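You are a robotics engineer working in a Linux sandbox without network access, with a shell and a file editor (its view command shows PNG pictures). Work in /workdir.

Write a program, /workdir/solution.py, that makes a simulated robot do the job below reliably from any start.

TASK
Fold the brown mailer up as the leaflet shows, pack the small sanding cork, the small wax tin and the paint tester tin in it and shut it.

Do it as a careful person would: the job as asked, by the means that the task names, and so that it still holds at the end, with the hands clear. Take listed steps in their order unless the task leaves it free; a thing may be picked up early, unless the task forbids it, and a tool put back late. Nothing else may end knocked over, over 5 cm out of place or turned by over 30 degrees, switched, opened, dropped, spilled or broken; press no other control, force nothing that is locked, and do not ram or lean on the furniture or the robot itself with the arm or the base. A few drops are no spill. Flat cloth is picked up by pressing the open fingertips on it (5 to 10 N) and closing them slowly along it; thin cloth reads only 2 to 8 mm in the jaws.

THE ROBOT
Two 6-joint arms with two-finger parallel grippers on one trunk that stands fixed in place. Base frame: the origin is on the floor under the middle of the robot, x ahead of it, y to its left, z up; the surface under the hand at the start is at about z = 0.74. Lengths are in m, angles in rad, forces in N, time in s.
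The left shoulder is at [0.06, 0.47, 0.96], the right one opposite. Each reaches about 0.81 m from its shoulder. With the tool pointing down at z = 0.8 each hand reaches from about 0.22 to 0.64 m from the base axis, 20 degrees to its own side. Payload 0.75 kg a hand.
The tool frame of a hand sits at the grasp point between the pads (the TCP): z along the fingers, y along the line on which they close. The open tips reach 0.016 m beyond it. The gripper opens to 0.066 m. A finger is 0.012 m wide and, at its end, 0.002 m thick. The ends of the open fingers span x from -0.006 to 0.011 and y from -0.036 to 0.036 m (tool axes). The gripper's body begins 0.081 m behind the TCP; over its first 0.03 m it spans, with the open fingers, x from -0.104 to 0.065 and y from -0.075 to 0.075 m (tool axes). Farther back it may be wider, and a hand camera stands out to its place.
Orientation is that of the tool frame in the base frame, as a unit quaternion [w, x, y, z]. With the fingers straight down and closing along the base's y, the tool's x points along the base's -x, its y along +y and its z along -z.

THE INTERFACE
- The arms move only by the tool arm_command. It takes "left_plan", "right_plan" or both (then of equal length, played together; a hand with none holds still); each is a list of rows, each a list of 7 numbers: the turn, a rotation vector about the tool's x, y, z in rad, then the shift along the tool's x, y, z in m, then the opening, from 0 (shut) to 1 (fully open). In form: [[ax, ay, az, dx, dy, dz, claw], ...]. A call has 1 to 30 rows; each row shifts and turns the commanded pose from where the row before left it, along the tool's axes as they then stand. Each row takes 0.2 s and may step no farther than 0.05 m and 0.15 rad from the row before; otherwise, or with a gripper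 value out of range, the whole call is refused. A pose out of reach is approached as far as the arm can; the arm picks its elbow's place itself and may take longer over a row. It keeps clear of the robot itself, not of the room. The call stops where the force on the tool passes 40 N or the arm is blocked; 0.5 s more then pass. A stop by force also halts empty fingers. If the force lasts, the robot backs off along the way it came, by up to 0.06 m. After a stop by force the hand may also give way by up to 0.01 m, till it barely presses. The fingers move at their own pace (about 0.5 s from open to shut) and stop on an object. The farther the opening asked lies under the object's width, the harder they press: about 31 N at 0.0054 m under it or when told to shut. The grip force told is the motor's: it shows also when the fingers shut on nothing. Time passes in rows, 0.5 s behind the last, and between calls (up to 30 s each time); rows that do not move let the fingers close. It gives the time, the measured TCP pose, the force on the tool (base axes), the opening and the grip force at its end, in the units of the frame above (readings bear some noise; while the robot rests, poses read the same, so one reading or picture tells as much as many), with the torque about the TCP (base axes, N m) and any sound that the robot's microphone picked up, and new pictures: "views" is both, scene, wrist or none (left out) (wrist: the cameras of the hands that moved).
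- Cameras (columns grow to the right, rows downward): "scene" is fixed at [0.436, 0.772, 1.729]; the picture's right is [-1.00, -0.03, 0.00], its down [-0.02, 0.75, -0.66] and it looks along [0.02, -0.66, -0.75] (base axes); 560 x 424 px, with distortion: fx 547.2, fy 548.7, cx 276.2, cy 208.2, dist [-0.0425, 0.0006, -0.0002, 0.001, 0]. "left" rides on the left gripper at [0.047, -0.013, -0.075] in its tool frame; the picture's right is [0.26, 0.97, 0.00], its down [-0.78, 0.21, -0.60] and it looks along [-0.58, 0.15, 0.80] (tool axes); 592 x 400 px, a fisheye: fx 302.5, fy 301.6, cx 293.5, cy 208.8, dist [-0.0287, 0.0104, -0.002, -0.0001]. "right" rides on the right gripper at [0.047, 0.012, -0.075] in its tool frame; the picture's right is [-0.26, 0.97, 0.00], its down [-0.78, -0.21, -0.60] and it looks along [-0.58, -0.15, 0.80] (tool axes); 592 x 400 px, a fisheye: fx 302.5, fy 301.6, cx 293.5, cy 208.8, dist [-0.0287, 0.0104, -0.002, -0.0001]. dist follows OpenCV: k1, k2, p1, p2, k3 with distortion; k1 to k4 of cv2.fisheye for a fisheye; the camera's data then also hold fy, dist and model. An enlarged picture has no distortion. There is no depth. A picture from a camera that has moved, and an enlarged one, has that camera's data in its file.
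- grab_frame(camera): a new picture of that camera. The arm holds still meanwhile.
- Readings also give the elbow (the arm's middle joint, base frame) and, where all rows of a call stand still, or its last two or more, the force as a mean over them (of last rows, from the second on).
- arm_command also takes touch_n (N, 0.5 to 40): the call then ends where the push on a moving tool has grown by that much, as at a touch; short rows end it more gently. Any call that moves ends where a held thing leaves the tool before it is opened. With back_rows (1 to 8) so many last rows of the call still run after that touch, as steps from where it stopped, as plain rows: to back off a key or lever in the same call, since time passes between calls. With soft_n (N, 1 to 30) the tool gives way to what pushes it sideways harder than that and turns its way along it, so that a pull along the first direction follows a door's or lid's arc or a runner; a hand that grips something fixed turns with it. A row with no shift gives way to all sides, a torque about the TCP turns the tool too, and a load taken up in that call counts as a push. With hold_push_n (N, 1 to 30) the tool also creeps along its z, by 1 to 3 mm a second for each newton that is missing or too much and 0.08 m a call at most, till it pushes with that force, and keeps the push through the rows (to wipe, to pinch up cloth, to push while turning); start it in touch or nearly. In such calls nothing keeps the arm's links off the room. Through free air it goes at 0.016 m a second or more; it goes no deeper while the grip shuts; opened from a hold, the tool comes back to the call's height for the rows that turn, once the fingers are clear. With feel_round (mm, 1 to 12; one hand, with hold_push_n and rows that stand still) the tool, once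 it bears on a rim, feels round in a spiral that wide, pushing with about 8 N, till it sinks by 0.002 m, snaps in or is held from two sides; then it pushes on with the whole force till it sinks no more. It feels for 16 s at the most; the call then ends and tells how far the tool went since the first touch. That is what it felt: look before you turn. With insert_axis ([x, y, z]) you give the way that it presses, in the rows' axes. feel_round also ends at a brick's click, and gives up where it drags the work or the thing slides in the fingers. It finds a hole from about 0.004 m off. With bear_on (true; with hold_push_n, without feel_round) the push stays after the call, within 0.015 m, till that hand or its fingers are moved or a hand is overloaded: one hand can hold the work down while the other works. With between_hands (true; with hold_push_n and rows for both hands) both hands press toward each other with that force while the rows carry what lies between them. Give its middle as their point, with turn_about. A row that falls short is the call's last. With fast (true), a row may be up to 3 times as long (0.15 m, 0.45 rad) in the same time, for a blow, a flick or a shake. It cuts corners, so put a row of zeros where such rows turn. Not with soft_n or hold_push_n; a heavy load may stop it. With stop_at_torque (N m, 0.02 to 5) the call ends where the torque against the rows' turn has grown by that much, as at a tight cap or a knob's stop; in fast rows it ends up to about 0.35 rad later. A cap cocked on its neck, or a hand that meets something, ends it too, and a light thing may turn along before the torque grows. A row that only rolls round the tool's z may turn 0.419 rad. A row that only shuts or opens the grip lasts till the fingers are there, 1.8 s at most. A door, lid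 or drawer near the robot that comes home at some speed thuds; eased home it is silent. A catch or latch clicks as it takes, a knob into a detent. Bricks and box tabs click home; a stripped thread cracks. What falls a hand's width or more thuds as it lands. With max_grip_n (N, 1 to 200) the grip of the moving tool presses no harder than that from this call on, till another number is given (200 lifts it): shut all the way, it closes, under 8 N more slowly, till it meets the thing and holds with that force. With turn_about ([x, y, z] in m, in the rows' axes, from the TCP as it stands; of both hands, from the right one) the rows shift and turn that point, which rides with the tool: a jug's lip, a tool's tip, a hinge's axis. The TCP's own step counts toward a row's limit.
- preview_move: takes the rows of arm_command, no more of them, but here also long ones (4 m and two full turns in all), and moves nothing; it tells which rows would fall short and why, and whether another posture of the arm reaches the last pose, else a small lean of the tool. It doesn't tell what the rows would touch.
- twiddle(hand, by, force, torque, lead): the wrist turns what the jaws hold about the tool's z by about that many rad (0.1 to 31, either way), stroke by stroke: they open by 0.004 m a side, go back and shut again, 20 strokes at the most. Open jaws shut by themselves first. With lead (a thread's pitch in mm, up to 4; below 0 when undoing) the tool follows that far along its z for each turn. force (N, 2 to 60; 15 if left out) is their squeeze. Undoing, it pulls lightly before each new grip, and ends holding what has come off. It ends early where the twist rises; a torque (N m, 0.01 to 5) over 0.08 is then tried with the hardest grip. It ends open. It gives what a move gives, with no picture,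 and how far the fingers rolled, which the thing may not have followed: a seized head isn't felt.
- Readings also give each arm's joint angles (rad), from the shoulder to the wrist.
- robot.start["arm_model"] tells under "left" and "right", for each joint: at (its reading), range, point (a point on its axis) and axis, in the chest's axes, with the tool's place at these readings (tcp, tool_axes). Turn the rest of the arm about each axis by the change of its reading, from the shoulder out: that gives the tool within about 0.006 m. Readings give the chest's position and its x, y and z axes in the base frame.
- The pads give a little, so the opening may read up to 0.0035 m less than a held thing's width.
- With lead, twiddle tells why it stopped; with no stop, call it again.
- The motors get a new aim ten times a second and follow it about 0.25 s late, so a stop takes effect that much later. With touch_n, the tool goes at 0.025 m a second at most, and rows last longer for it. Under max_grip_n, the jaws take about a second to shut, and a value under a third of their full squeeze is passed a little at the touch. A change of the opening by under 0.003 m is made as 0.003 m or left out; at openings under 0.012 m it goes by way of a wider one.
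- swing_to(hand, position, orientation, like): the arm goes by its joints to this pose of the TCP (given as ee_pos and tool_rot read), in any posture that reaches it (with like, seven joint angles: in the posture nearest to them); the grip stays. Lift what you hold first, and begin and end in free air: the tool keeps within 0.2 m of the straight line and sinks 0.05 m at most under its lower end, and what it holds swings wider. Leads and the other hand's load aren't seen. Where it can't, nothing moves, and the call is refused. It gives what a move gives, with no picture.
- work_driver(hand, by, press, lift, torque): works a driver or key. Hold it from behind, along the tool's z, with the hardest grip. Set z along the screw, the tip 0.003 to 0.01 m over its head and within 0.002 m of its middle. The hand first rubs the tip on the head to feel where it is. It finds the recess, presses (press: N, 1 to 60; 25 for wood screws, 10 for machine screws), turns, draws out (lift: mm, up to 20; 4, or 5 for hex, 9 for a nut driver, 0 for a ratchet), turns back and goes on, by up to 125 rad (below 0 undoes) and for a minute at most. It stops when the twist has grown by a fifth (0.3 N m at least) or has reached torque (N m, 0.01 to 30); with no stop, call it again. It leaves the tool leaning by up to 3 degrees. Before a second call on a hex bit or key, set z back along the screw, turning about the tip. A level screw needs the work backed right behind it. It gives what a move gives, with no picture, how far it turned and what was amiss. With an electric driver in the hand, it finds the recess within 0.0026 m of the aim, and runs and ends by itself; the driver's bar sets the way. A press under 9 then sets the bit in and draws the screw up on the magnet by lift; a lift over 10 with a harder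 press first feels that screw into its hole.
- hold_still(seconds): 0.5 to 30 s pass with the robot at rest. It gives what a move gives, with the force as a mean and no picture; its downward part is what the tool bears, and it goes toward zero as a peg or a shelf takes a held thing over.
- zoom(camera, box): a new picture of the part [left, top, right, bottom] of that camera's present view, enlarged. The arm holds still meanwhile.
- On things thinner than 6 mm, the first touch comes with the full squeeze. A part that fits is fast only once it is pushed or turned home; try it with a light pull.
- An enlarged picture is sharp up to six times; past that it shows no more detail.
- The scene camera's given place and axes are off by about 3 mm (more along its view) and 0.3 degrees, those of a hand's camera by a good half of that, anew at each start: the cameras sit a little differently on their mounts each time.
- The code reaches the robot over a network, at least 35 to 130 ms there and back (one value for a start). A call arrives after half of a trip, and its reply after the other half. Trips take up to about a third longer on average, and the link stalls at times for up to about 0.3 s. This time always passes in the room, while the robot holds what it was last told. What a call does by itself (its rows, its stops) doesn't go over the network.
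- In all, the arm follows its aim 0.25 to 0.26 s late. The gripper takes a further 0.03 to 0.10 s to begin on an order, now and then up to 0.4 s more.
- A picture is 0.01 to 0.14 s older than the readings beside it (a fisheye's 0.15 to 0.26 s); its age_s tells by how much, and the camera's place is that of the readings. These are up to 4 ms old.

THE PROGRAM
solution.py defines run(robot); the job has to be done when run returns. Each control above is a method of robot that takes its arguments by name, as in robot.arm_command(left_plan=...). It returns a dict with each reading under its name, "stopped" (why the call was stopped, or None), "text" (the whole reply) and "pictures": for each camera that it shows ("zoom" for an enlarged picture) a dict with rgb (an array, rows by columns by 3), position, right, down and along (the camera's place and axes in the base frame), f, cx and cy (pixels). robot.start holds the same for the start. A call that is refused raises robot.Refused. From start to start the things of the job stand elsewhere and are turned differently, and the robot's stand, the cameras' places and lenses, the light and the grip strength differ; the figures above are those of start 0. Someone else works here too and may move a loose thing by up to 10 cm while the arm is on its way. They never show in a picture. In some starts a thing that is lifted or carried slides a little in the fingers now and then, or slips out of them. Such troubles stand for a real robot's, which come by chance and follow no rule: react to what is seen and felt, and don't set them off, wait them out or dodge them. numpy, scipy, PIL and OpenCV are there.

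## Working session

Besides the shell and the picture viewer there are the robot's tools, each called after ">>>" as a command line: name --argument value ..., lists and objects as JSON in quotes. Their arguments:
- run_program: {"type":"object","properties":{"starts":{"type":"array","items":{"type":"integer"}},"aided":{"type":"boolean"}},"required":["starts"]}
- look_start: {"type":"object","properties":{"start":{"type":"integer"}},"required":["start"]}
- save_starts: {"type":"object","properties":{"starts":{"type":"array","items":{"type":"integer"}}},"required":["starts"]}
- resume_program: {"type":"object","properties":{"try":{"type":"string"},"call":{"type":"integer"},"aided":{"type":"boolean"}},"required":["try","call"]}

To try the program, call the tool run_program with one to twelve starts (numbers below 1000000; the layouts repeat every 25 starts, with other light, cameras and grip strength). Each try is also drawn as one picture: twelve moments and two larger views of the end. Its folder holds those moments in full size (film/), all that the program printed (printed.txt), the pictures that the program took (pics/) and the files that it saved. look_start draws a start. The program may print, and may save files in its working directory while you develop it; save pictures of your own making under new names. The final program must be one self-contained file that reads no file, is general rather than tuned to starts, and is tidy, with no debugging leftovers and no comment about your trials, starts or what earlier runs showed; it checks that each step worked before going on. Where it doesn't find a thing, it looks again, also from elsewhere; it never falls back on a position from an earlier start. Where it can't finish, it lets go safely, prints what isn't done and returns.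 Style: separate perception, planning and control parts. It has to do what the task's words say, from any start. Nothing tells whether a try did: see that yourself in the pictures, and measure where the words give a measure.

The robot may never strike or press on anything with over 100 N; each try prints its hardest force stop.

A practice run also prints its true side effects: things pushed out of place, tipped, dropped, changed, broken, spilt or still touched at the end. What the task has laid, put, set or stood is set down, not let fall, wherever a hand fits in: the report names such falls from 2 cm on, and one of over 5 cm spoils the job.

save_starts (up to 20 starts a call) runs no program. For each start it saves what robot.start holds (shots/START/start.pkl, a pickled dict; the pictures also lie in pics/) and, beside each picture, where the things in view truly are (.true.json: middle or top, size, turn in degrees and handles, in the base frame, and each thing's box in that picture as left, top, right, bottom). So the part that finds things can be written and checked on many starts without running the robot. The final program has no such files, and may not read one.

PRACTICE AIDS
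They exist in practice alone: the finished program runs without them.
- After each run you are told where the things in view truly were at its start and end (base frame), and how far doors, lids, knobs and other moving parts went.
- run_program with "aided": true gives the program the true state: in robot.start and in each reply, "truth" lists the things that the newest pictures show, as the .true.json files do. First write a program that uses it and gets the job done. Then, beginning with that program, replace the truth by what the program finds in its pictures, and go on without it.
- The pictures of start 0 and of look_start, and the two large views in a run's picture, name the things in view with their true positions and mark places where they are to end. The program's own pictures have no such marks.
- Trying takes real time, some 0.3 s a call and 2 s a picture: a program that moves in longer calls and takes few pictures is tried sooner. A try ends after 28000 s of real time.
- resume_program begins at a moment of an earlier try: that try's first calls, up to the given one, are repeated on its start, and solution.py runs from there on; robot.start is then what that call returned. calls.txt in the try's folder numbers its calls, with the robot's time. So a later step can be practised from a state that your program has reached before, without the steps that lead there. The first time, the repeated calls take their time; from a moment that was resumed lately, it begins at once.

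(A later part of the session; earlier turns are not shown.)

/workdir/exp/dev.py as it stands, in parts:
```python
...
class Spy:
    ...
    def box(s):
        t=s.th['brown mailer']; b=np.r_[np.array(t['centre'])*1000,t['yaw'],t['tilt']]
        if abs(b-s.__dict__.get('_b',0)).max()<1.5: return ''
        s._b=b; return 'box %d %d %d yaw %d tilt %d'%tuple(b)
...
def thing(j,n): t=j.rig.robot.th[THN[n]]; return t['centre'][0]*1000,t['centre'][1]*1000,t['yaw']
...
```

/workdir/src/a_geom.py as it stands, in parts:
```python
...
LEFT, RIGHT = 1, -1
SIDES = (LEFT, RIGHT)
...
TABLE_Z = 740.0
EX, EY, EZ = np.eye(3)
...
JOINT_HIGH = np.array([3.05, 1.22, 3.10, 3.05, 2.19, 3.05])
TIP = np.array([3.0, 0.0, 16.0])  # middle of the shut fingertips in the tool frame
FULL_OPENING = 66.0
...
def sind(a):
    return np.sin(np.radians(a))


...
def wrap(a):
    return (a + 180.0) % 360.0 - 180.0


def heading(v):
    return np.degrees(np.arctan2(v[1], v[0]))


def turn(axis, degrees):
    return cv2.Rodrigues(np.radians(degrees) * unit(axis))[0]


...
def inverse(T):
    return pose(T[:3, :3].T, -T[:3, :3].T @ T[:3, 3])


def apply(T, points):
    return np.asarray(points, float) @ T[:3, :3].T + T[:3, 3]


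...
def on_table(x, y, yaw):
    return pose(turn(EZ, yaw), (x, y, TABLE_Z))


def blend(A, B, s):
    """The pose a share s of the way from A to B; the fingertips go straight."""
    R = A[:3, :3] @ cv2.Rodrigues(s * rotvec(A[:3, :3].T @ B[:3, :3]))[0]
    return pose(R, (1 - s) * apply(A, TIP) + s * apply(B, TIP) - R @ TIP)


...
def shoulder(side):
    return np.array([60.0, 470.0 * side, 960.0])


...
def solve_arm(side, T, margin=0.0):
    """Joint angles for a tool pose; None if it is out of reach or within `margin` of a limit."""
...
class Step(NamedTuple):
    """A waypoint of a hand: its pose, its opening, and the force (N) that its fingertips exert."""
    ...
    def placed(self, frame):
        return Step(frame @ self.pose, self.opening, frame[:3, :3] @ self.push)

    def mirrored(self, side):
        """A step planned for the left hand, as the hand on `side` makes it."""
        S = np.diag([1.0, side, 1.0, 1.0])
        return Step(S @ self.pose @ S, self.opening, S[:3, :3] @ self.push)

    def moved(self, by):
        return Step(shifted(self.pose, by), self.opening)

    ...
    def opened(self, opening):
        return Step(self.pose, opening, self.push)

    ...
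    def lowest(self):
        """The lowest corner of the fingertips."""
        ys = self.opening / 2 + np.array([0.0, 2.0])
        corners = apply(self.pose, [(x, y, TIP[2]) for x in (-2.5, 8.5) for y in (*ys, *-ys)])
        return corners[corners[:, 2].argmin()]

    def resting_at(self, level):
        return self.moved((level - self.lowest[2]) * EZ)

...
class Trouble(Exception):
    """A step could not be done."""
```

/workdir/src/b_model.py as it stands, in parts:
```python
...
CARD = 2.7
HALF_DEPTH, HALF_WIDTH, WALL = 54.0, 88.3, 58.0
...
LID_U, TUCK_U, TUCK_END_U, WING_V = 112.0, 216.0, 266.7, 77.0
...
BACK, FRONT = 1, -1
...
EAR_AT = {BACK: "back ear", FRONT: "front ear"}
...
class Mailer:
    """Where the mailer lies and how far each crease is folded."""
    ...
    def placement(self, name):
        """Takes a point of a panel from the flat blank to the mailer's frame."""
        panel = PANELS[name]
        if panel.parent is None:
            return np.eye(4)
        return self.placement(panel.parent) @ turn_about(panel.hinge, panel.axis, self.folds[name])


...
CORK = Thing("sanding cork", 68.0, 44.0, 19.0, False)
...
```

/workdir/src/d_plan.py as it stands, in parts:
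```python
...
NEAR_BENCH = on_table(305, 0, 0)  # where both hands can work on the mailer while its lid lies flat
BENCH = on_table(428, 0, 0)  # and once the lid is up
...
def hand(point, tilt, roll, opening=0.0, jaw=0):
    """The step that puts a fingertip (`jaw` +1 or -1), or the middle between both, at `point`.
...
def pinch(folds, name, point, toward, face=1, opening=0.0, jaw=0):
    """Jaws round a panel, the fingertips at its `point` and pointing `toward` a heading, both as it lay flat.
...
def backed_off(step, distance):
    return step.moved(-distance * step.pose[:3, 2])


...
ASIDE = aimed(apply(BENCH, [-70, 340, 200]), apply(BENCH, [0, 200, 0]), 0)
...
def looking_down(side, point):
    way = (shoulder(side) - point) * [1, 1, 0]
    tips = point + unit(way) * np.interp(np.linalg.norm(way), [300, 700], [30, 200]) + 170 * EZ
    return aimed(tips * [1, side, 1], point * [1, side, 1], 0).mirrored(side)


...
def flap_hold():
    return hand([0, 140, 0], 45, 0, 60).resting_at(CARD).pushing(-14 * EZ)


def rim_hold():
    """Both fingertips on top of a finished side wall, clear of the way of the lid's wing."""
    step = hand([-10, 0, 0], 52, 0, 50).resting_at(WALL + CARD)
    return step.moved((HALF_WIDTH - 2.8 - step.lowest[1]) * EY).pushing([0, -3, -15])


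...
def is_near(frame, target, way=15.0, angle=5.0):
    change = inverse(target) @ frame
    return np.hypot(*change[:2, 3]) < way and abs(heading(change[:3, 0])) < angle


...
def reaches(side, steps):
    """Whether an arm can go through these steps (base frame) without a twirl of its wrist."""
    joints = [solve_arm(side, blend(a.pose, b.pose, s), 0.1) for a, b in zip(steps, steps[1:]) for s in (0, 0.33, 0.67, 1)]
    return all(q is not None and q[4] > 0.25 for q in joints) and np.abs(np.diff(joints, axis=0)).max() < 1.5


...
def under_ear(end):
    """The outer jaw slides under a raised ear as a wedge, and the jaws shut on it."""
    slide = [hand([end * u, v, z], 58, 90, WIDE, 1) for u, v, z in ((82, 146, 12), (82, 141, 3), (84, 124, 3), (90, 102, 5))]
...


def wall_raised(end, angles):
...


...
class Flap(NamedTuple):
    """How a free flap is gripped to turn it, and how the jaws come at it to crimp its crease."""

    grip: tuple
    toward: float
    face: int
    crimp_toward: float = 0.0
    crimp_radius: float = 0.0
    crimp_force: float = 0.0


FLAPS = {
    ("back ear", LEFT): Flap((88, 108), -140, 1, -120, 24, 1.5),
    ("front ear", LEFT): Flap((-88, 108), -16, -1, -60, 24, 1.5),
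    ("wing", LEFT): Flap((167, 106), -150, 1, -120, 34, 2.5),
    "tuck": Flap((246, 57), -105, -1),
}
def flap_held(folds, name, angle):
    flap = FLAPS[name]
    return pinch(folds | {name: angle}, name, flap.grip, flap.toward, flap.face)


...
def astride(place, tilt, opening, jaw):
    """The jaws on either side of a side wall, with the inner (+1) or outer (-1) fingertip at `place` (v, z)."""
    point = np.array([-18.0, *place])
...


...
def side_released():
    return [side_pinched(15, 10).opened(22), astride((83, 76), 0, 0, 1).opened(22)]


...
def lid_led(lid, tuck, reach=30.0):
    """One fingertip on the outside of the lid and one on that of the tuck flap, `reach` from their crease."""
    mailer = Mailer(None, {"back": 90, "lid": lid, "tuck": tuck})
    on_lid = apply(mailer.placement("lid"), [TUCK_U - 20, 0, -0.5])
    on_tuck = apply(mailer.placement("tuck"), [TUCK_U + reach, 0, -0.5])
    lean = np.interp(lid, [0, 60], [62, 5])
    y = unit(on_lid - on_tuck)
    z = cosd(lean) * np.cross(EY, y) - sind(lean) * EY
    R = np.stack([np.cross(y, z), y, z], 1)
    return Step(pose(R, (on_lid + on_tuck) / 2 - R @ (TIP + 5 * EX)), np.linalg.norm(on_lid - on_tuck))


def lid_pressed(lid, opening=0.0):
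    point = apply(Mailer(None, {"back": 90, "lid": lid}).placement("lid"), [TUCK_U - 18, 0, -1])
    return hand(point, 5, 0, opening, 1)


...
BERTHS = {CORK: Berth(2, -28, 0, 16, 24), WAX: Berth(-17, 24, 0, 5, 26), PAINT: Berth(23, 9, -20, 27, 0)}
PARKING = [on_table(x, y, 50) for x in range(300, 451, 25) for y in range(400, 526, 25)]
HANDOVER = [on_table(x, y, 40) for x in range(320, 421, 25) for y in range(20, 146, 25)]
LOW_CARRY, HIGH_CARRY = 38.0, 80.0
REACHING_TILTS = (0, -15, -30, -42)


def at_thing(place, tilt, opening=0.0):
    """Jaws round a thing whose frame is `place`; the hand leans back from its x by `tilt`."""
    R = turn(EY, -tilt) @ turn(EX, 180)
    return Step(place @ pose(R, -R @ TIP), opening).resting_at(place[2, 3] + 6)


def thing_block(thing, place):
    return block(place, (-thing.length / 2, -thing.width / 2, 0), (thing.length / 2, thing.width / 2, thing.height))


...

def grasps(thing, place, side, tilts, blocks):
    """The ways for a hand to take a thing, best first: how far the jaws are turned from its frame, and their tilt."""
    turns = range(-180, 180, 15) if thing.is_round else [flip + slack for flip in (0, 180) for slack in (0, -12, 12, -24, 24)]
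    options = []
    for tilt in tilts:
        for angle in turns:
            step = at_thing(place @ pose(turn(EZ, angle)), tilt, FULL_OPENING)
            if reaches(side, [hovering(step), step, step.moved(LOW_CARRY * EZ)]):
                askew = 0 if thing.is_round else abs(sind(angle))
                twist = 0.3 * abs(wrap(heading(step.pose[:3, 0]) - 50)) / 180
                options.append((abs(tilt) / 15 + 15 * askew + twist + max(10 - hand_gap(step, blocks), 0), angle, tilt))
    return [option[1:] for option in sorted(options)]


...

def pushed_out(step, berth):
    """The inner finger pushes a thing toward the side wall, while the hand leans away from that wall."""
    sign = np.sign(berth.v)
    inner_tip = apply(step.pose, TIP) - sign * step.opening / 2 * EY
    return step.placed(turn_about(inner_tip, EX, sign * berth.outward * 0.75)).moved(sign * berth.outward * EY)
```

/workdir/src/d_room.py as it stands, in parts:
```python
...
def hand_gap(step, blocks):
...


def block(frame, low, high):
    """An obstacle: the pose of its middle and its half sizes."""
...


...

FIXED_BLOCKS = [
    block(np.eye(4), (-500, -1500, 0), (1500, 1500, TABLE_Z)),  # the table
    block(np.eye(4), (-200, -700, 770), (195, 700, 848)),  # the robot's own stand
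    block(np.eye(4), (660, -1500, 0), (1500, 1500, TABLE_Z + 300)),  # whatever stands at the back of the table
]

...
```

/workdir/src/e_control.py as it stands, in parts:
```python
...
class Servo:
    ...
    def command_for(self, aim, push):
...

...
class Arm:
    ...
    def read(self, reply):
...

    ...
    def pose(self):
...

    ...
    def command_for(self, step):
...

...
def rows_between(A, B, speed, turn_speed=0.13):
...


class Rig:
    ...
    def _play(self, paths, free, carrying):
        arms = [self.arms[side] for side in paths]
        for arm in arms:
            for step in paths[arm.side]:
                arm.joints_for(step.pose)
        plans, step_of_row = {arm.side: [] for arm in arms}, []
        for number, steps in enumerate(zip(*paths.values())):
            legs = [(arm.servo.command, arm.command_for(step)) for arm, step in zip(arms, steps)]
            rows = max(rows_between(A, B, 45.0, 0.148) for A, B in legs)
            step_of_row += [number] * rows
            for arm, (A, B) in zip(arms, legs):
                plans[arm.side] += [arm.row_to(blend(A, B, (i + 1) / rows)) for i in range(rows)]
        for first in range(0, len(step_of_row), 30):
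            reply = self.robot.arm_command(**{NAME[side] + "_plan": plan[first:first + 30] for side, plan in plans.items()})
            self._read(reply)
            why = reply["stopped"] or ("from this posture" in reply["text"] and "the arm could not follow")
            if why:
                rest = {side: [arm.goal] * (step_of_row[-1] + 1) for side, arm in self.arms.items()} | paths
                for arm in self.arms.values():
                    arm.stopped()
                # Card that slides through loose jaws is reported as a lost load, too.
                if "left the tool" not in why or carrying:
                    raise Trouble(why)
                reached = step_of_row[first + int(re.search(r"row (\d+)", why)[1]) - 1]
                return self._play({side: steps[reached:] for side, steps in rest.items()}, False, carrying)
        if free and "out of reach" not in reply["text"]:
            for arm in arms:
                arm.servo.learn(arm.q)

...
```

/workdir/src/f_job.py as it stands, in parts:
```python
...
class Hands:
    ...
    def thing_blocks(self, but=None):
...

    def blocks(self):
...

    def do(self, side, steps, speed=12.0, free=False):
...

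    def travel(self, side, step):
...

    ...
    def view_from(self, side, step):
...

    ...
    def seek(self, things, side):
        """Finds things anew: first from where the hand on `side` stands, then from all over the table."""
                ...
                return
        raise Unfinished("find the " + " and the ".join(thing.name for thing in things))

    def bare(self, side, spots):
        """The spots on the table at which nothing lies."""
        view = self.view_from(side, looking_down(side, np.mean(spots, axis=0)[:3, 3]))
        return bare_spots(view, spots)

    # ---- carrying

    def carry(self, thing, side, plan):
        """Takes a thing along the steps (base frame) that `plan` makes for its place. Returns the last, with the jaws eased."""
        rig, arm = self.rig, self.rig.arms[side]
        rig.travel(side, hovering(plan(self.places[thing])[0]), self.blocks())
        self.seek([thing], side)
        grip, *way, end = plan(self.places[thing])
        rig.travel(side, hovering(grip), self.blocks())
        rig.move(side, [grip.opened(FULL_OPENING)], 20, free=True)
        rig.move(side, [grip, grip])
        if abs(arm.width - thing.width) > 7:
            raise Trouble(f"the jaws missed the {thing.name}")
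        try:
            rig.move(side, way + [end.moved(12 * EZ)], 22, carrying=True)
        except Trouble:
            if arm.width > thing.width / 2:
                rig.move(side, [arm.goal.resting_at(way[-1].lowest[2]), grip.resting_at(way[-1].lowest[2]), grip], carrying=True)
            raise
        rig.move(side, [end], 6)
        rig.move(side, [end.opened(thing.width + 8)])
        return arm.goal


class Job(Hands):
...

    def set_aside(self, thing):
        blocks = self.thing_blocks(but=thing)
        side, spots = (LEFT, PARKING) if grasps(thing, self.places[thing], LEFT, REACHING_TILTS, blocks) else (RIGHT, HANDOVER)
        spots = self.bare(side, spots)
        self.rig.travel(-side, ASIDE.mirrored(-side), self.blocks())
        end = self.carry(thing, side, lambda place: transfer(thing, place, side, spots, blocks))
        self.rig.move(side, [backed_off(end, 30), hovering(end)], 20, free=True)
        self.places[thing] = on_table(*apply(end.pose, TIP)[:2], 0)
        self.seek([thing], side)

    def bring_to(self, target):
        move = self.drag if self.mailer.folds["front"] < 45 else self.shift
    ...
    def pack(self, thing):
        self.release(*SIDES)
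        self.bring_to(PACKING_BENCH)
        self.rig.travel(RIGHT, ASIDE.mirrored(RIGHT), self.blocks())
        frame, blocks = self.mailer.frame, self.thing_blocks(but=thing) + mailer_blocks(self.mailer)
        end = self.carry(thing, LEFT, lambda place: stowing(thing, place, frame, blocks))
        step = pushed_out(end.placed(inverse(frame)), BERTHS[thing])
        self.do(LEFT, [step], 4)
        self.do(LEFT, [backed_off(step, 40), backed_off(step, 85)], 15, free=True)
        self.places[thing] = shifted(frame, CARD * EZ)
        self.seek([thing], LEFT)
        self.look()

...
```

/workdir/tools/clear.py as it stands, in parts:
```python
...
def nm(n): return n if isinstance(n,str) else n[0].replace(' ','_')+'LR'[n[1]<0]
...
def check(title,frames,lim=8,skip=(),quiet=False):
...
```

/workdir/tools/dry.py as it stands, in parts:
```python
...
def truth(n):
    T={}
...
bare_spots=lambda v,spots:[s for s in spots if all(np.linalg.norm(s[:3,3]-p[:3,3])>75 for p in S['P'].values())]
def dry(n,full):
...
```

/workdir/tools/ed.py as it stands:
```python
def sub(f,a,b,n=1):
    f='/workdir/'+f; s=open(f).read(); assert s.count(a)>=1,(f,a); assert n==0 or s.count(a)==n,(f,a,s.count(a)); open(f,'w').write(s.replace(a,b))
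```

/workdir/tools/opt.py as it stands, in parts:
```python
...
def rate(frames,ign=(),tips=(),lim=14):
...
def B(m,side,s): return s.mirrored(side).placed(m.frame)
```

```bash
cd /workdir && cat > /tmp/e.py <<'E'
exec(open('/workdir/tools/ed.py').read())
s=open('/workdir/src/d_plan.py').read()
a=s.index('def grasps('); b=s.index('def pushed_out')
s=s[:a]+'''def grasps(thing, place, side, leans, blocks):
    """The ways for a hand to take a thing, best first, as steps in the thing's frame."""
    options = []
    for tilt, askew in leans:
        for yaw in range(0, 360, 15 if thing.is_round else 180):
            grasp = at_thing(yaw, tilt, askew)
            step = grasp.placed(place).opened(FULL_OPENING)
            if reaches(side, [hovering(step), step, step.moved(LOW_CARRY * EZ)]):
                twist = abs(wrap(heading(step.pose[:3, 0]) - PARKING_YAW))
                options.append((abs(tilt) / 15 + 3 * abs(askew) + twist / 500 + max(10 - hand_gap(step, blocks), 0), grasp))
    return [grasp for _, grasp in sorted(options, key=lambda option: option[0])]


def hovering(step):
    return backed_off(step, 65).opened(FULL_OPENING)


def transfer(thing, place, side, spots, blocks):
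    """Steps (base frame) that take a thing from its place to the first of the `spots` that will do."""
    for grasp in grasps(thing, place, side, REACHING_LEANS, blocks):
        start = grasp.placed(place)
        for spot in spots:
            ends = [grasp.placed(spot @ pose(turn(EZ, yaw))) for yaw in range(0, 360, 45 if thing.is_round else 180)]
            for end in sorted(ends, key=lambda step: -step.pose[:3, 1] @ start.pose[:3, 1]):
                steps = [start, start.moved(LOW_CARRY * EZ), end.moved(LOW_CARRY * EZ), end]
                if hand_gap(end.opened(FULL_OPENING), blocks) > 5 and reaches(side, steps):
                    return steps
    raise Trouble(f"there is no way to move the {thing.name}")


def stowing(thing, place, frame, blocks):
    """Steps (base frame) in which the left hand takes a thing from its place to its berth in the box."""
    berth = BERTHS[thing]
    end = at_thing(berth.yaw, berth.tilt).moved([berth.u, berth.v, CARD])
    beside = end.moved([-45 - berth.u, 175 - berth.v, 0])
    lift, way = HIGH_CARRY, [end.moved([-20 * sind(berth.tilt), 0, HIGH_CARRY]), end]
    if apply(inverse(frame), place[:3, 3])[1] > 175:
        lift, way = LOW_CARRY, [beside.moved(LOW_CARRY * EZ), beside.moved(HIGH_CARRY * EZ)] + way
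    for grasp in grasps(thing, place, LEFT, [(berth.tilt, 0)], blocks):
        steps = [grasp.placed(place), grasp.placed(place).moved(lift * EZ)] + [step.placed(frame) for step in way]
        if reaches(LEFT, steps):
            return steps
    raise Trouble(f"the {thing.name} cannot be taken to the box from where it lies")


'''+s[b:]
a=s.index('def at_thing('); b=s.index('def thing_block')
s=s[:a]+'''def at_thing(yaw, tilt, askew=0):
    """Jaws round a thing, in its frame. The hand leans back from the heading `yaw` by `tilt`, and to one side if `askew`."""
    R = turn(EZ, yaw + 12 * askew) @ turn(EX, -10 * askew) @ turn(EY, -tilt) @ turn(EX, 180)
    return Step(pose(R, -R @ TIP), 0.0).resting_at(6 + 1.5 * abs(askew))


'''+s[b:]
open('/workdir/src/d_plan.py','w').write(s)
sub('src/d_plan.py','REACHING_TILTS = (0, -15, -30, -42)','REACHING_LEANS = [(0, 0), (-15, 0), (-30, 0), (-42, 0), (-48, 1), (-48, -1)]')
sub('src/d_plan.py','PARKING = [on_table(x, y, 50) for','PARKING_YAW = 50.0\nPARKING = [on_table(x, y, PARKING_YAW) for')
sub('src/f_job.py','''        side, spots = (LEFT, PARKING) if grasps(thing, self.places[thing], LEFT, REACHING_TILTS, blocks) else (RIGHT, HANDOVER)
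        spots = self.bare(side, spots)
        self.rig.travel(-side, ASIDE.mirrored(-side), self.blocks())
''','''        side, spots = (LEFT, PARKING) if grasps(thing, self.places[thing], LEFT, REACHING_LEANS, blocks) else (RIGHT, HANDOVER)
        self.rig.travel(-side, ASIDE.mirrored(-side), self.blocks())
        spots = [spot for spot in self.bare(side, spots) if not any(is_near(spot, frame, 95, 360) for frame, _ in blocks)]
''')
sub('src/f_job.py','''        end = self.carry(thing, LEFT, lambda place: stowing''','''        if not grasps(thing, self.places[thing], LEFT, [(BERTHS[thing].tilt, 0)], blocks):
            self.set_aside(thing)
        end = self.carry(thing, LEFT, lambda place: stowing''')
E
python3 /tmp/e.py; python3 tools/dry.py 0 3 4 9 13 14 23 2>&1 | cut -c1-260
cat > /tmp/t.py <<'E'
__name__='x'
exec(open('/workdir/tools/dry.py').read())
S=dry(19,True)
# clearance of packing, travel etc.
for who,m,side,steps,other,P in S['frames']:
    steps=steps[::2]+steps[-1:]
    w,Q=check('',[(m,{side:s,-side:other}) for s in steps],lim=3,quiet=True)
    L='LR'[side<0]
    free=any(k in who for k in('travel','pack','carry'))
    w={k:v for k,v in w.items() if (k[0][0]==L and (free or k[1] in('plat','table') or k[0][1:4] not in('fin','tip'))) or k[1][0]=='R'}
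    g=min(hand_gap(s,[thing_block(t,p) for t,p in P.items() if p[1,3]>300]) for s in steps) if 'carry' not in who and 'aside' not in who else 99
    q=np.array(Q[side]); 
    if w or g<12: print(who,L,'thinggap %.0f'%g if g<12 else '',', '.join(f'{a}/{b} {d:.0f}@{i}/{len(steps)}' for (a,b),(d,i) in sorted(w.items(),key=lambda t:t[1])[:3]))
E
python3 /tmp/t.py
```

```text
While trying to set the sanding cork aside: there is no way to move the sanding cork.
While trying to set the sanding cork aside: there is no way to move the sanding cork.
While trying to set the sanding cork aside: there is no way to move the sanding cork.
While trying to set the sanding cork aside: there is no way to move the sanding cork.
While trying to set the sanding cork aside: there is no way to move the sanding cork.
While trying to set the sanding cork aside: there is no way to move the sanding cork.
FAIL Unfinished('set the sanding cork aside')
0 t168 pics 47 cpu0 [13] pL15>[300 400]
3 t217 pics 48 cpu1 [13, 13] sL0>[300 400] wL0>[300 500] pL30>[400 400] drag2
4 t242 pics 50 cpu1 [12, 13] wL0>[300 400] pL30>[300 500] sL0>[400 400] drag1 drag2
9 t241 pics 51 cpu1 [13, 13] sL0>[300 400] wL0>[300 500] pL30>[400 400] drag1 drag2 find_blank/views_from/travel:L limit
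13 t261 pics 54 cpu1 [13, 13] wL0>[300 400] pL0>[300 500] sR42>[320  20] sL0>[400 400] drag1 drag2
14 t244 pics 50 cpu1 [12, 13] wL0>[300 400] pL15>[300 500] sR30>[320  20] sL0>[400 400] drag2
23 t254 pics 52 cpu1 [11, 13] wL0>[300 400] pL0>[300 500] sL30>[400 400] drag2 drag2 drag2
The mailer is folded, packed and shut.
19 t1009 pics 192 cpu2 [13, 13] sL0>[300 425] pL0>[300 525] wL0>[400 400] sL16>[427   5] wL5>[408  57] pL27>[448  42] fold_flaps/turn_flap/_play:L jump fold_flaps/turn_flap/_play:R jump stand_wall_up/raise_wall/_play:R jump travel/travel/_play:L limit
set_aside/carry/_play L  Ld405/plat 10@2/3
set_aside/carry/_play L  Ld405/plat 10@0/2
set_aside/carry/_play L  Ld405/plat 10@1/3
set_aside/carry/_play L  Ld405/plat 10@0/2
set_aside/carry/_play L  Ld405/plat 10@1/2
set_aside/carry/_play L  Ld405/plat 10@0/2
fold_flaps/turn_flap/_play R  Rd405/tuck -4@9/11
fold_flaps/turn_flap/_play R  Rd405/tuck -4@0/6
fold_flaps/turn_flap/_play L  Ld405/tuck -5@9/11
fold_flaps/turn_flap/_play L  Ld405/tuck -5@0/6
dry/lock_side/_play L  Lrail/innerL -4@2/3, Lrail/Rrail -2@2/3
dry/lock_side/_play L  Lrail/innerL -4@0/3, Lrail/Rrail 0@0/3
dry/lock_side/_play L  Lrail/innerL -4@0/3
dry/lock_side/_play L  Lrail/innerL -11@5/7
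dry/lock_side/_play L  Lrail/innerL -4@0/3
dry/lock_side/_play L  Lrail/innerL -11@5/7
dry/lock_side/_play L  Lrail/innerL -4@0/3
dry/lock_side/_play L  Lrail/innerL -11@5/7
dry/lock_side/_play L  Lrail/innerL -4@0/3
dry/lock_side/_play L  Lrail/innerL -11@5/7
dry/lock_side/_play L  Lrail/innerL -4@0/3
dry/lock_side/_play L  Lrail/innerL -11@5/7
dry/lock_side/_play L  Lrail/innerL -4@0/3
dry/lock_side/_play L  Lrail/innerL -11@5/7
dry/lock_side/_play L  Lrail/innerL -4@0/3
dry/lock_side/_play L  Lrail/innerL -11@5/7
dry/lock_side/_play R  Rrail/innerR -4@2/3
dry/lock_side/_play R  Rrail/innerR -4@0/3
dry/lock_side/_play R  Rrail/innerR -4@0/3
dry/lock_side/_play R  Rrail/innerR -11@5/7
dry/lock_side/_play R  Rrail/innerR -4@0/3
dry/lock_side/_play R  Rrail/innerR -11@5/7
dry/lock_side/_play R  Rrail/innerR -4@0/3
dry/lock_side/_play R  Rrail/innerR -11@5/7
dry/lock_side/_play R  Rrail/innerR -4@0/3
dry/lock_side/_play R  Rrail/innerR -11@5/7
dry/lock_side/_play R  Rrail/innerR -4@0/3
dry/lock_side/_play R  Rrail/innerR -11@5/7
dry/lock_side/_play R  Rrail/innerR -4@0/3
dry/lock_side/_play R  Rrail/innerR -11@5/7
dry/lock_side/_play R  Rrail/innerR -4@0/3
dry/lock_side/_play R  Rrail/innerR -11@5/7
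dry/lock_side/_play R  Ld405/Rrail -7@3/4, Rrail/innerR 2@0/4
lock_side/withdraw/_play R  Ld405/Rrail -7@0/4
pack/carry/_play L  Ld405/plat -7@2/3
pack/carry/_play L  Ld405/plat -7@0/2
pack/carry/_play L  Ld405/plat -6@0/16
pack/carry/_play L  Lfing+/innerR 2@0/2
dry/pack/_play L  Lfing+/innerR -2@3/5, Lfing+/topR -1@3/5, Ltip+/innerR 1@3/5
dry/pack/_play L  Lfing-/innerL 1@3/5, Lfing-/topL 2@3/5, Lfing+/front 2@3/5
carry/travel/_play L  Ld405/plat 5@7/8, Lfing-/plat 8@7/8
pack/carry/_play L  Ld405/plat -24@1/3, Lrail/plat 3@2/3, Lfing-/plat 4@0/3
pack/carry/_play L  Ld405/plat -24@0/2, Lrail/plat 3@0/2
pack/carry/_play L  Ld405/plat -19@0/17, Lrail/plat 4@0/17
pack/carry/_play L  Lfing-/innerL 2@0/2, Lfing+/front 3@0/2
dry/pack/_play L  Lfing-/innerL 2@0/2, Lfing+/front 3@0/2
dry/shut_lid/_play L  Ld405/Rd405 -18@18/20, Lrail/tuck -7@18/20
dry/shut_lid/_play L  Ld405/Rd405 -18@0/6, Lrail/tuck -8@0/6
dry/shut_lid/_play L  Ld405/Rd405 -19@3/6, Lrail/tuck -11@3/6
shut_lid/withdraw/_play L  Ld405/Rd405 -2@0/4
```

```bash
cd /workdir && cat > /tmp/t.py <<'E'
exec(open('/workdir/tools/opt.py').read())
done={'front':90,'back':90}|{(k,s):a for s in SIDES for k,a in (('front ear',90),('back ear',90),('outer',90),('top',83),('inner',97))}
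def rim(tilt,u=-10,yaw=0):
    step = hand([u, 0, 0], tilt, 0, 50).resting_at(WALL + CARD)
    return step.moved((HALF_WIDTH - 2.8 - step.lowest[1]) * EY)
for y in (42,20):
 for tilt in (52,58,62):
  for lt in (5,12,18):
    fr=[]
    for a in (76,83,90):
        m=Mailer(on_table(420,y,0),done|{'lid':a,'tuck':95,('wing',1):95,('wing',-1):95})
        point = apply(m.placement("lid"), [TUCK_U - 18, 0, -1])
        fr.append((m,{LEFT:B(m,LEFT,hand(point,lt,0,0,1)),RIGHT:B(m,RIGHT,rim(tilt))}))
    print(y,tilt,lt,rate(fr,ign=('lid','tuck'),tips=('topR','outerR','innerR','front_earR','back_earR'))[:4])
for end in (BACK,FRONT):
  for back in (75,81):
    E=(EAR_AT[end],LEFT); fr=[]
    for a in np.linspace(0,122,8):
        m=Mailer(BENCH,{'back':back,'front':80,E:a}); fr.append((m,{LEFT:B(m,LEFT,flap_held(m.folds,E,a)),RIGHT:B(m,RIGHT,flap_hold())}))
    print(E,back,rate(fr,ign=(nm(E),),tips=('outerR','topR','innerR'))[:4])
M,P=on_table(0,0,0),None
p=on_table(631,61,18)
for k in (1,-1):
  for yaw in (0,180):
    s=at_thing(yaw,-48,k).placed(p)
    print([(np.linalg.norm(apply(t.pose,[0,0,-199.8])-shoulder(1)).round(),solve_arm(1,t.pose)) for t in (hovering(s),s,s.moved(38*EZ))])
E
python3 /tmp/t.py
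```

```text
42 52 5 [(-18.1, 'Ld405/Rd405@0'), (6.0, 'Rtip+/wingR@1'), (6.0, 'Rtip-/wingR@0'), (10.7, 'Ld405/Rbrk@1')]
42 52 12 [(-2.4, 'Ld405/Rd405@0'), (6.0, 'Rtip+/wingR@1'), (6.0, 'Rtip-/wingR@0'), (20.4, 'Rfing+/wingR@0')]
42 52 18 [(6.0, 'Rtip+/wingR@1'), (6.0, 'Rtip-/wingR@0'), (9.6, 'Ld405/Rd405@0'), (20.4, 'Rfing+/wingR@0')]
42 58 5 [(-1.0, 'Ld405/Rd405@0'), (6.6, 'Rtip+/wingR@1'), (7.0, 'Rtip-/wingR@0'), (24.8, 'Rfing+/wingR@0')]
42 58 12 [(6.6, 'Rtip+/wingR@1'), (7.0, 'Rtip-/wingR@0'), (24.8, 'Rfing+/wingR@0'), (25.2, 'Rfing+/outerR@0')]
42 58 18 [(6.6, 'Rtip+/wingR@1'), (7.0, 'Rtip-/wingR@0'), (24.8, 'Rfing+/wingR@0'), (25.2, 'Rfing+/outerR@0')]
42 62 5 [(8.0, 'Rtip+/wingR@1'), (8.6, 'Rtip-/wingR@0'), (10.1, 'Ld405/Rd405@0'), (24.8, 'Rfing+/outerR@0')]
42 62 12 [(8.0, 'Rtip+/wingR@1'), (8.6, 'Rtip-/wingR@0'), (24.8, 'Rfing+/outerR@0'), (24.8, 'Rfing-/outerR@0')]
42 62 18 [(8.0, 'Rtip+/wingR@1'), (8.6, 'Rtip-/wingR@0'), (24.8, 'Rfing+/outerR@0'), (24.8, 'Rfing-/outerR@0')]
20 52 5 [(-18.1, 'Ld405/Rd405@0'), (6.0, 'Rtip+/wingR@1'), (6.0, 'Rtip-/wingR@0'), (10.7, 'Ld405/Rbrk@1')]
20 52 12 [(-2.4, 'Ld405/Rd405@0'), (6.0, 'Rtip+/wingR@1'), (6.0, 'Rtip-/wingR@0'), (20.4, 'Rfing+/wingR@0')]
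20 52 18 [(6.0, 'Rtip+/wingR@1'), (6.0, 'Rtip-/wingR@0'), (9.6, 'Ld405/Rd405@0'), (20.4, 'Rfing+/wingR@0')]
20 58 5 [(-1.0, 'Ld405/Rd405@0'), (6.6, 'Rtip+/wingR@1'), (7.0, 'Rtip-/wingR@0'), (24.8, 'Rfing+/wingR@0')]
20 58 12 [(6.6, 'Rtip+/wingR@1'), (7.0, 'Rtip-/wingR@0'), (24.8, 'Rfing+/wingR@0'), (25.2, 'Rfing+/outerR@0')]
20 58 18 [(6.6, 'Rtip+/wingR@1'), (7.0, 'Rtip-/wingR@0'), (24.8, 'Rfing+/wingR@0'), (25.2, 'Rfing+/outerR@0')]
20 62 5 [(8.0, 'Rtip+/wingR@1'), (8.6, 'Rtip-/wingR@0'), (10.1, 'Ld405/Rd405@0'), (24.8, 'Rfing+/outerR@0')]
20 62 12 [(8.0, 'Rtip+/wingR@1'), (8.6, 'Rtip-/wingR@0'), (24.8, 'Rfing+/outerR@0'), (24.8, 'Rfing-/outerR@0')]
20 62 18 [(8.0, 'Rtip+/wingR@1'), (8.6, 'Rtip-/wingR@0'), (24.8, 'Rfing+/outerR@0'), (24.8, 'Rfing-/outerR@0')]
('back ear', 1) 75 [(-4.8, 'Ld405/tuck@7'), (7.7, 'Lsing'), (10.6, 'Lreach'), (11.4, 'Lfing+/wingL@0')]
('back ear', 1) 81 [(-4.8, 'Ld405/tuck@7'), (0.5, 'Lsing'), (11.4, 'Lfing+/wingL@0'), (11.6, 'Lfing-/wingL@0')]
('front ear', 1) 75 [(11.5, 'Lsing'), (12.9, 'Lq46'), (15.4, 'Lfing+/front@7'), (19.6, 'Rfing+/innerR@0')]
('front ear', 1) 81 [(11.5, 'Lsing'), (12.9, 'Lq46'), (15.4, 'Lfing+/front@7'), (19.6, 'Rfing+/innerR@0')]
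[(np.float64(784.0), None), (np.float64(763.0), None), (np.float64(761.0), None)]
[(np.float64(678.0), None), (np.float64(681.0), None), (np.float64(679.0), None)]
[(np.float64(886.0), None), (np.float64(845.0), None), (np.float64(842.0), None)]
[(np.float64(538.0), array([-0.8,  0.9,  1.1,  1. ,  0.7, -1.8])), (np.float64(577.0), array([-0.8,  1.2,  0.8,  0.9,  0.7, -1.6])), (np.float64(574.0), array([-0.8,  1.1,  0.8,  0.9,  0.7, -1.5]))]
```

```bash
cd /workdir && cat > /tmp/t.py <<'E'
exec(open('/workdir/tools/opt.py').read())
E=('back ear',LEFT)
for top in (122,114):
 for tw in (-132,-140,-148,-155):
  for face in (1,):
    o=[]
    for back in (75,83):
      fr=[]
      for a in np.linspace(0,top,9):
        m=Mailer(BENCH,{'back':back,'front':80,E:a}); fr.append((m,{LEFT:B(m,LEFT,pinch(m.folds,E,(88,108),tw,face))}))
      o.append(rate(fr,ign=(nm(E),))[:3])
    print(top,tw,face,*o)
m=Mailer(NEAR_BENCH)
for end,f in ((BACK,NEAR_BENCH),(FRONT,BENCH)):
    print([np.degrees(solve_arm(RIGHT,s.mirrored(RIGHT).placed(f).pose)[3:]).round() for s in under_ear(end)[2:6]+wall_raised(end,np.linspace(0,80 if end>0 else 58,5))])
E
python3 /tmp/t.py
```

```text
122 -132 1 [(-1.8, 'Lsing'), (8.5, 'Ld405/tuck@8'), (12.5, 'Lreach')] [(-30.0, 'Lflip'), (-3.2, 'Lsing'), (2.3, 'Lcam/front@7')]
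122 -140 1 [(-4.8, 'Ld405/tuck@8'), (8.4, 'Lsing'), (10.6, 'Lreach')] [(-4.8, 'Ld405/tuck@8'), (-0.4, 'Lsing'), (11.2, 'Lfing+/wingL@1')]
122 -148 1 [(-36.0, 'Lfing+/wingL@1'), (-14.6, 'Ld405/tuck@8'), (5.5, 'Ld405/lid@8')] [(-36.0, 'Lfing+/wingL@1'), (-14.6, 'Ld405/tuck@8'), (5.5, 'Ld405/lid@8')]
122 -155 1 [(-57.6, 'Lfing+/wingL@2'), (-18.5, 'Ld405/tuck@2'), (-1.0, 'Lrail/lid@8')] [(-57.6, 'Lfing+/wingL@2'), (-18.5, 'Ld405/tuck@2'), (-1.0, 'Lrail/lid@8')]
114 -132 1 [(-3.2, 'Lsing'), (13.4, 'Ld405/tuck@8'), (25.0, 'Lreach')] [(-30.0, 'Lflip'), (-5.0, 'Lsing'), (2.4, 'Lcam/front@7')]
114 -140 1 [(-2.9, 'Ld405/tuck@8'), (7.7, 'Lsing'), (10.8, 'Lfing+/wingL@1')] [(-2.9, 'Ld405/tuck@8'), (-0.9, 'Lsing'), (10.8, 'Lfing+/wingL@1')]
114 -148 1 [(-36.0, 'Lfing+/wingL@1'), (-13.8, 'Ld405/tuck@8'), (7.3, 'Ld405/lid@8')] [(-36.0, 'Lfing+/wingL@1'), (-13.8, 'Ld405/tuck@8'), (7.3, 'Ld405/lid@8')]
114 -155 1 [(-64.0, 'Lfing+/wingL@2'), (-18.3, 'Ld405/tuck@2'), (1.3, 'Lbrk/tuck@8')] [(-64.0, 'Lfing+/wingL@2'), (-18.3, 'Ld405/tuck@2'), (1.3, 'Lbrk/tuck@8')]
[array([ 99.,  49., -57.]), array([ 99.,  47., -54.]), array([55., 71., -9.]), array([50., 71., -3.]), array([51., 70., -7.]), array([ 56.,  50., -25.]), array([ 74.,  31., -54.]), array([ 124.,   24., -114.]), array([ 151.,   40., -159.])]
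[array([107.,  49., -66.]), array([110.,  47., -64.]), array([159.,  25., -98.]), array([ 162.,   18., -101.]), array([ 162.,   23., -102.]), array([106.,  20., -43.]), array([72., 32., -6.]), array([61., 47., 12.]), array([58., 62., 23.])]
```

```bash
cd /workdir && cat > /tmp/t.py <<'E'
exec(open('/workdir/tools/opt.py').read())
E=('back ear',LEFT)
for back in (75,83):
  print(back)
  for tw in (-128,-134,-140,-146,-152):
    o=[]
    for a in np.linspace(0,122,9):
        m=Mailer(BENCH,{'back':back,'front':80,E:a}); r=rate([(m,{LEFT:B(m,LEFT,pinch(m.folds,E,(88,108),tw,1))})],ign=(nm(E),))[0]; o.append('%4d %-8s'%(r[0],r[1][1:9]))
    print(tw,*o)
E
python3 /tmp/t.py
```

```text
75
-128   38 sing       25 sing       12 sing        0 sing       -5 sing        8 sing       11 cam/fron   10 cam/fron   13 reach   
-134   23 fing+/wi   23 fing+/wi   13 sing        2 sing        0 sing       11 sing       24 sing       12 d405/tuc    3 d405/tuc
-140   11 fing+/wi   11 fing+/wi   12 d405/tuc    9 sing        8 d405/tuc    6 d405/tuc    2 d405/tuc   -1 d405/tuc   -4 d405/tuc
-146    1 d405/tuc  -22 fing+/wi   -1 d405/tuc   -2 d405/tuc   -3 d405/tuc   -6 d405/tuc   -9 d405/tuc  -12 d405/tuc  -14 d405/tuc
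-152  -11 d405/tuc  -39 fing+/wi  -43 fing+/wi  -13 d405/tuc  -13 d405/tuc  -13 d405/tuc  -12 d405/tuc  -13 d405/tuc  -14 d405/tuc
83
-128   33 sing       21 sing       10 sing        0 sing        0 sing        1 cam/fron    0 cam/fron   -2 cam/fron    4 cam/fron
-134   23 fing+/wi   19 sing        7 sing       -4 sing       -2 sing        9 cam/fron    7 cam/fron    5 cam/fron    3 d405/tuc
-140   11 fing+/wi   11 fing+/wi    8 sing        0 sing        0 sing        6 d405/tuc    2 d405/tuc   -1 d405/tuc   -4 d405/tuc
-146    1 d405/tuc  -22 fing+/wi   -1 d405/tuc   -2 d405/tuc   -3 d405/tuc   -6 d405/tuc   -9 d405/tuc  -12 d405/tuc  -14 d405/tuc
-152  -11 d405/tuc  -39 fing+/wi  -43 fing+/wi  -13 d405/tuc  -13 d405/tuc  -13 d405/tuc  -12 d405/tuc  -13 d405/tuc  -14 d405/tuc
```

```bash
cd /workdir && cat > /tmp/e.py <<'E'
exec(open('/workdir/tools/ed.py').read())
P='src/d_plan.py'
sub(P,'hand([-10, 0, 0], 52, 0, 50)','hand([-10, 0, 0], 58, 0, 50)')
sub(P,'[0, 60], [62, 5])','[0, 60], [62, 9])'); sub(P,'return hand(point, 5, 0, opening, 1)','return hand(point, 11, 0, opening, 1)')
sub(P,'astride((83, 76), 0, 0, 1).opened(22)]','astride((85, 76), 14, 0, 1).opened(22)]')
sub(P,'for x in range(300, 451, 25) for y in range(400, 526, 25)','for x in range(330, 451, 20) for y in range(400, 526, 25)')
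sub(P,'PARKING_YAW = 50.0','PARKING_YAW = 60.0')
sub(P,'max(10 - hand_gap(step, blocks), 0)','max(10 - hand_gap(step, blocks + [STAND]), 0)')
sub(P,'hand_gap(end.opened(FULL_OPENING), blocks) > 5','hand_gap(end.opened(FULL_OPENING), blocks + [STAND]) > 5')
sub(P,'''    grip: tuple
    toward: float
''','''    grip: tuple
    toward: tuple  # at the start, the middle and the end of the turn
''')
sub(P,'Flap((88, 108), -140,','Flap((88, 108), (-138, -141, -134),'); sub(P,'Flap((-88, 108), -16,','Flap((-88, 108), (-16,) * 3,')
sub(P,'Flap((167, 106), -150,','Flap((167, 106), (-150,) * 3,'); sub(P,'Flap((246, 57), -105,','Flap((246, 57), (-105,) * 3,')
sub(P,'flap.grip, flap.toward, flap.face)','flap.grip, np.interp(angle, [0, 55, 120], flap.toward), flap.face)')
sub(P,'''                    return steps
    raise Trouble(f"there is no way to move the {thing.name}")''','''                    return steps
    return None''')
sub(P,'''            return steps
    raise Trouble(f"the {thing.name} cannot be taken to the box from where it lies")''','''            return steps
    return None''')
sub(P,'that will do.','that will do; or None.'); sub(P,'berth in the box.','berth in the box; or None.')
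sub('src/d_room.py','''FIXED_BLOCKS = [
    block(np.eye(4), (-500, -1500, 0), (1500, 1500, TABLE_Z)),  # the table
    block(np.eye(4), (-200, -700, 770), (195, 700, 848)),  # the robot's own stand
    block(np.eye(4), (660, -1500, 0), (1500, 1500, TABLE_Z + 300)),  # whatever stands at the back of the table
]''','''TABLE = block(np.eye(4), (-500, -1500, 0), (1500, 1500, TABLE_Z))
STAND = block(np.eye(4), (-200, -700, 770), (195, 700, 848))  # the robot's own
BACK_OF_TABLE = block(np.eye(4), (660, -1500, 0), (1500, 1500, TABLE_Z + 300))
FIXED_BLOCKS = [TABLE, STAND, BACK_OF_TABLE]''')
sub('src/e_control.py','''            legs = [(arm.servo.command, arm.command_for(step)) for arm, step in zip(arms, steps)]
            rows = max(rows_between(A, B, 45.0, 0.148) for A, B in legs)
''','''            aims = [arm.servo.aim for arm in arms]
            legs = [(arm.servo.command, arm.command_for(step)) for arm, step in zip(arms, steps)]
            swing = np.abs(np.subtract(aims, [arm.servo.aim for arm in arms])).max()
            rows = max(1 + int(swing / 0.25), *(rows_between(A, B, 45.0, 0.148) for A, B in legs))
''')
J='src/f_job.py'
s=open('/workdir/'+J).read(); a=s.index('    def set_aside('); b=s.index('        end = self.carry(thing, side')
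s=s[:a]+'''    def set_aside(self, thing):
        """Parks a thing beside the work; one that lies too far off for that is first brought nearer."""
        blocks = self.thing_blocks(but=thing)
        for side, spots in ((LEFT, PARKING), (LEFT, HANDOVER), (RIGHT, HANDOVER)):
            spots = [spot for spot in spots if not any(is_near(spot, frame, 95, 360) for frame, _ in blocks)]
            if transfer(thing, self.places[thing], side, spots, blocks):
                self.rig.travel(-side, ASIDE.mirrored(-side), self.blocks())
                spots = bare_spots(self.view_from(side, looking_down(side, np.mean(spots, axis=0)[:3, 3])), spots)
                if transfer(thing, self.places[thing], side, spots, blocks):
                    break
'''+s[b:]
a=s.index('    def bare('); b=s.index('    # ---- carrying'); s=s[:a]+s[b:]
open('/workdir/'+J,'w').write(s)
sub(J,'''        rig.travel(side, hovering(plan(self.places[thing])[0]), self.blocks())
        self.seek([thing], side)
        grip, *way, end = plan(self.places[thing])
        rig.travel(side, hovering(grip), self.blocks())
''','''
        def hover():
            steps = plan(self.places[thing])
            if steps is None:
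                raise Trouble(f"there is no way to carry the {thing.name} from where it lies")
            rig.travel(side, hovering(steps[0]), self.blocks())
            return steps

        hover()
        self.seek([thing], side)
        grip, *way, end = hover()
''')
E
python3 /tmp/e.py; python3 tools/dry.py 0 3 4 9 13 14 23 2>&1 | cut -c1-260;  python3 tools/dry.py full 19
```

```text
While trying to set the sanding cork aside: there is no way to carry the sanding cork from where it lies.
While trying to set the sanding cork aside: there is no way to carry the sanding cork from where it lies.
While trying to set the sanding cork aside: there is no way to carry the sanding cork from where it lies.
While trying to set the sanding cork aside: there is no way to carry the sanding cork from where it lies.
While trying to set the sanding cork aside: there is no way to carry the sanding cork from where it lies.
While trying to set the sanding cork aside: there is no way to carry the sanding cork from where it lies.
FAIL Unfinished('set the sanding cork aside')
0 t103 pics 41 cpu0 [13] pL15>[330 400]
3 t216 pics 48 cpu1 [13, 13] sL0>[330 400] wL0>[330 500] pL30>[430 400] drag2
4 t241 pics 50 cpu1 [12, 13] wL0>[330 400] pL30>[330 500] sL0>[430 400] drag1 drag2
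9 t240 pics 51 cpu1 [13, 13] sL0>[330 400] wL0>[330 500] pL30>[430 400] drag1 drag2 find_blank/views_from/travel:L limit
13 t261 pics 54 cpu1 [13, 13] wL0>[330 400] pL0>[330 500] sR42>[320  20] sL0>[430 400] drag1 drag2
14 t243 pics 50 cpu1 [12, 13] wL0>[330 400] pL15>[330 500] sR30>[320  20] sL0>[430 400] drag2
23 t254 pics 52 cpu1 [11, 13] wL0>[330 400] pL0>[330 500] sL30>[430 400] drag2 drag2 drag2
The mailer is folded, packed and shut.
19 t971 pics 192 cpu2 [13, 13] sL0>[330 425] pL0>[330 525] wL0>[430 400] drag2 sL16>[427   5] wL5>[408  57] pL27>[448  42] fold_flaps/turn_flap:L jump fold_flaps/turn_flap:R jump shut_lid/travel/travel:L limit stand_wall_up/raise_wall:R jump
```

```bash
cd /workdir && cat > /tmp/t.py <<'E'
__name__='x'
exec(open('/workdir/tools/dry.py').read())
M,P=truth(0); p=P[CORK]
G=grasps(CORK,p,LEFT,REACHING_LEANS,[]); print(len(G))
g=G[0]; st=g.placed(p).moved(38*EZ)
for spot in (on_table(430,400,60),on_table(420,140,40),on_table(420,140,10),on_table(450,150,0),on_table(500,150,10)):
    e=g.placed(spot).moved(38*EZ); print(hand_gap(g.placed(spot),[STAND]),[ (lambda q: q if q is None else np.degrees(q[3:]).round())(solve_arm(LEFT,blend(st.pose,e.pose,s))) for s in (0,.33,.67,1)])
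E
python3 /tmp/t.py
```

```text
0Traceback (most recent call last):
  File "/tmp/t.py", line 5, in <module>
    g=G[0]; st=g.placed(p).moved(38*EZ)
      ~^^^
IndexError: list index out of range
```

```bash
cd /workdir && cat > /tmp/t.py <<'E'
__name__='x'
exec(open('/workdir/tools/dry.py').read())
M,P=truth(0); p=P[CORK]
for t in (-40,-43,-46,-48,-52):
  for k in (-1,-1.3):
    s=at_thing(180,t,k).placed(p); print(t,k,np.linalg.norm(apply(s.pose,[0,0,-199.8])-shoulder(1)).round(),np.degrees(solve_arm(1,s.pose)))
print(np.degrees(JOINT_HIGH))
E
python3 /tmp/t.py
```

```text
-40 -1 587.0 [-42.4  68.8  40.   35.8  42.1 -72.8]
-40 -1.3 576.0 [-41.   65.4  47.3  34.4  34.1 -71.3]
-43 -1 583.0 [-43.1  68.1  43.   42.2  40.1 -79.1]
-43 -1.3 572.0 [-41.8  64.9  49.9  42.2  32.1 -79.1]
-46 -1 579.0 [-43.8  67.7  45.4  48.9  38.8 -85.6]
-46 -1.3 568.0 [-42.5  64.6  52.1  50.5  30.9 -87.4]
-48 -1 577.0 [-44.3  67.6  46.7  53.4  38.3 -90.1]
-48 -1.3 566.0 [-42.9  64.5  53.2  56.2  30.6 -93. ]
-52 -1 574.0 [-45.1  67.7  48.7  62.4  38.1 -98.8]
-52 -1.3 562.0 [ -43.8   64.8   55.1   67.3   30.9 -104.1]
[174.8  69.9 177.6 174.8 125.5 174.8]
```

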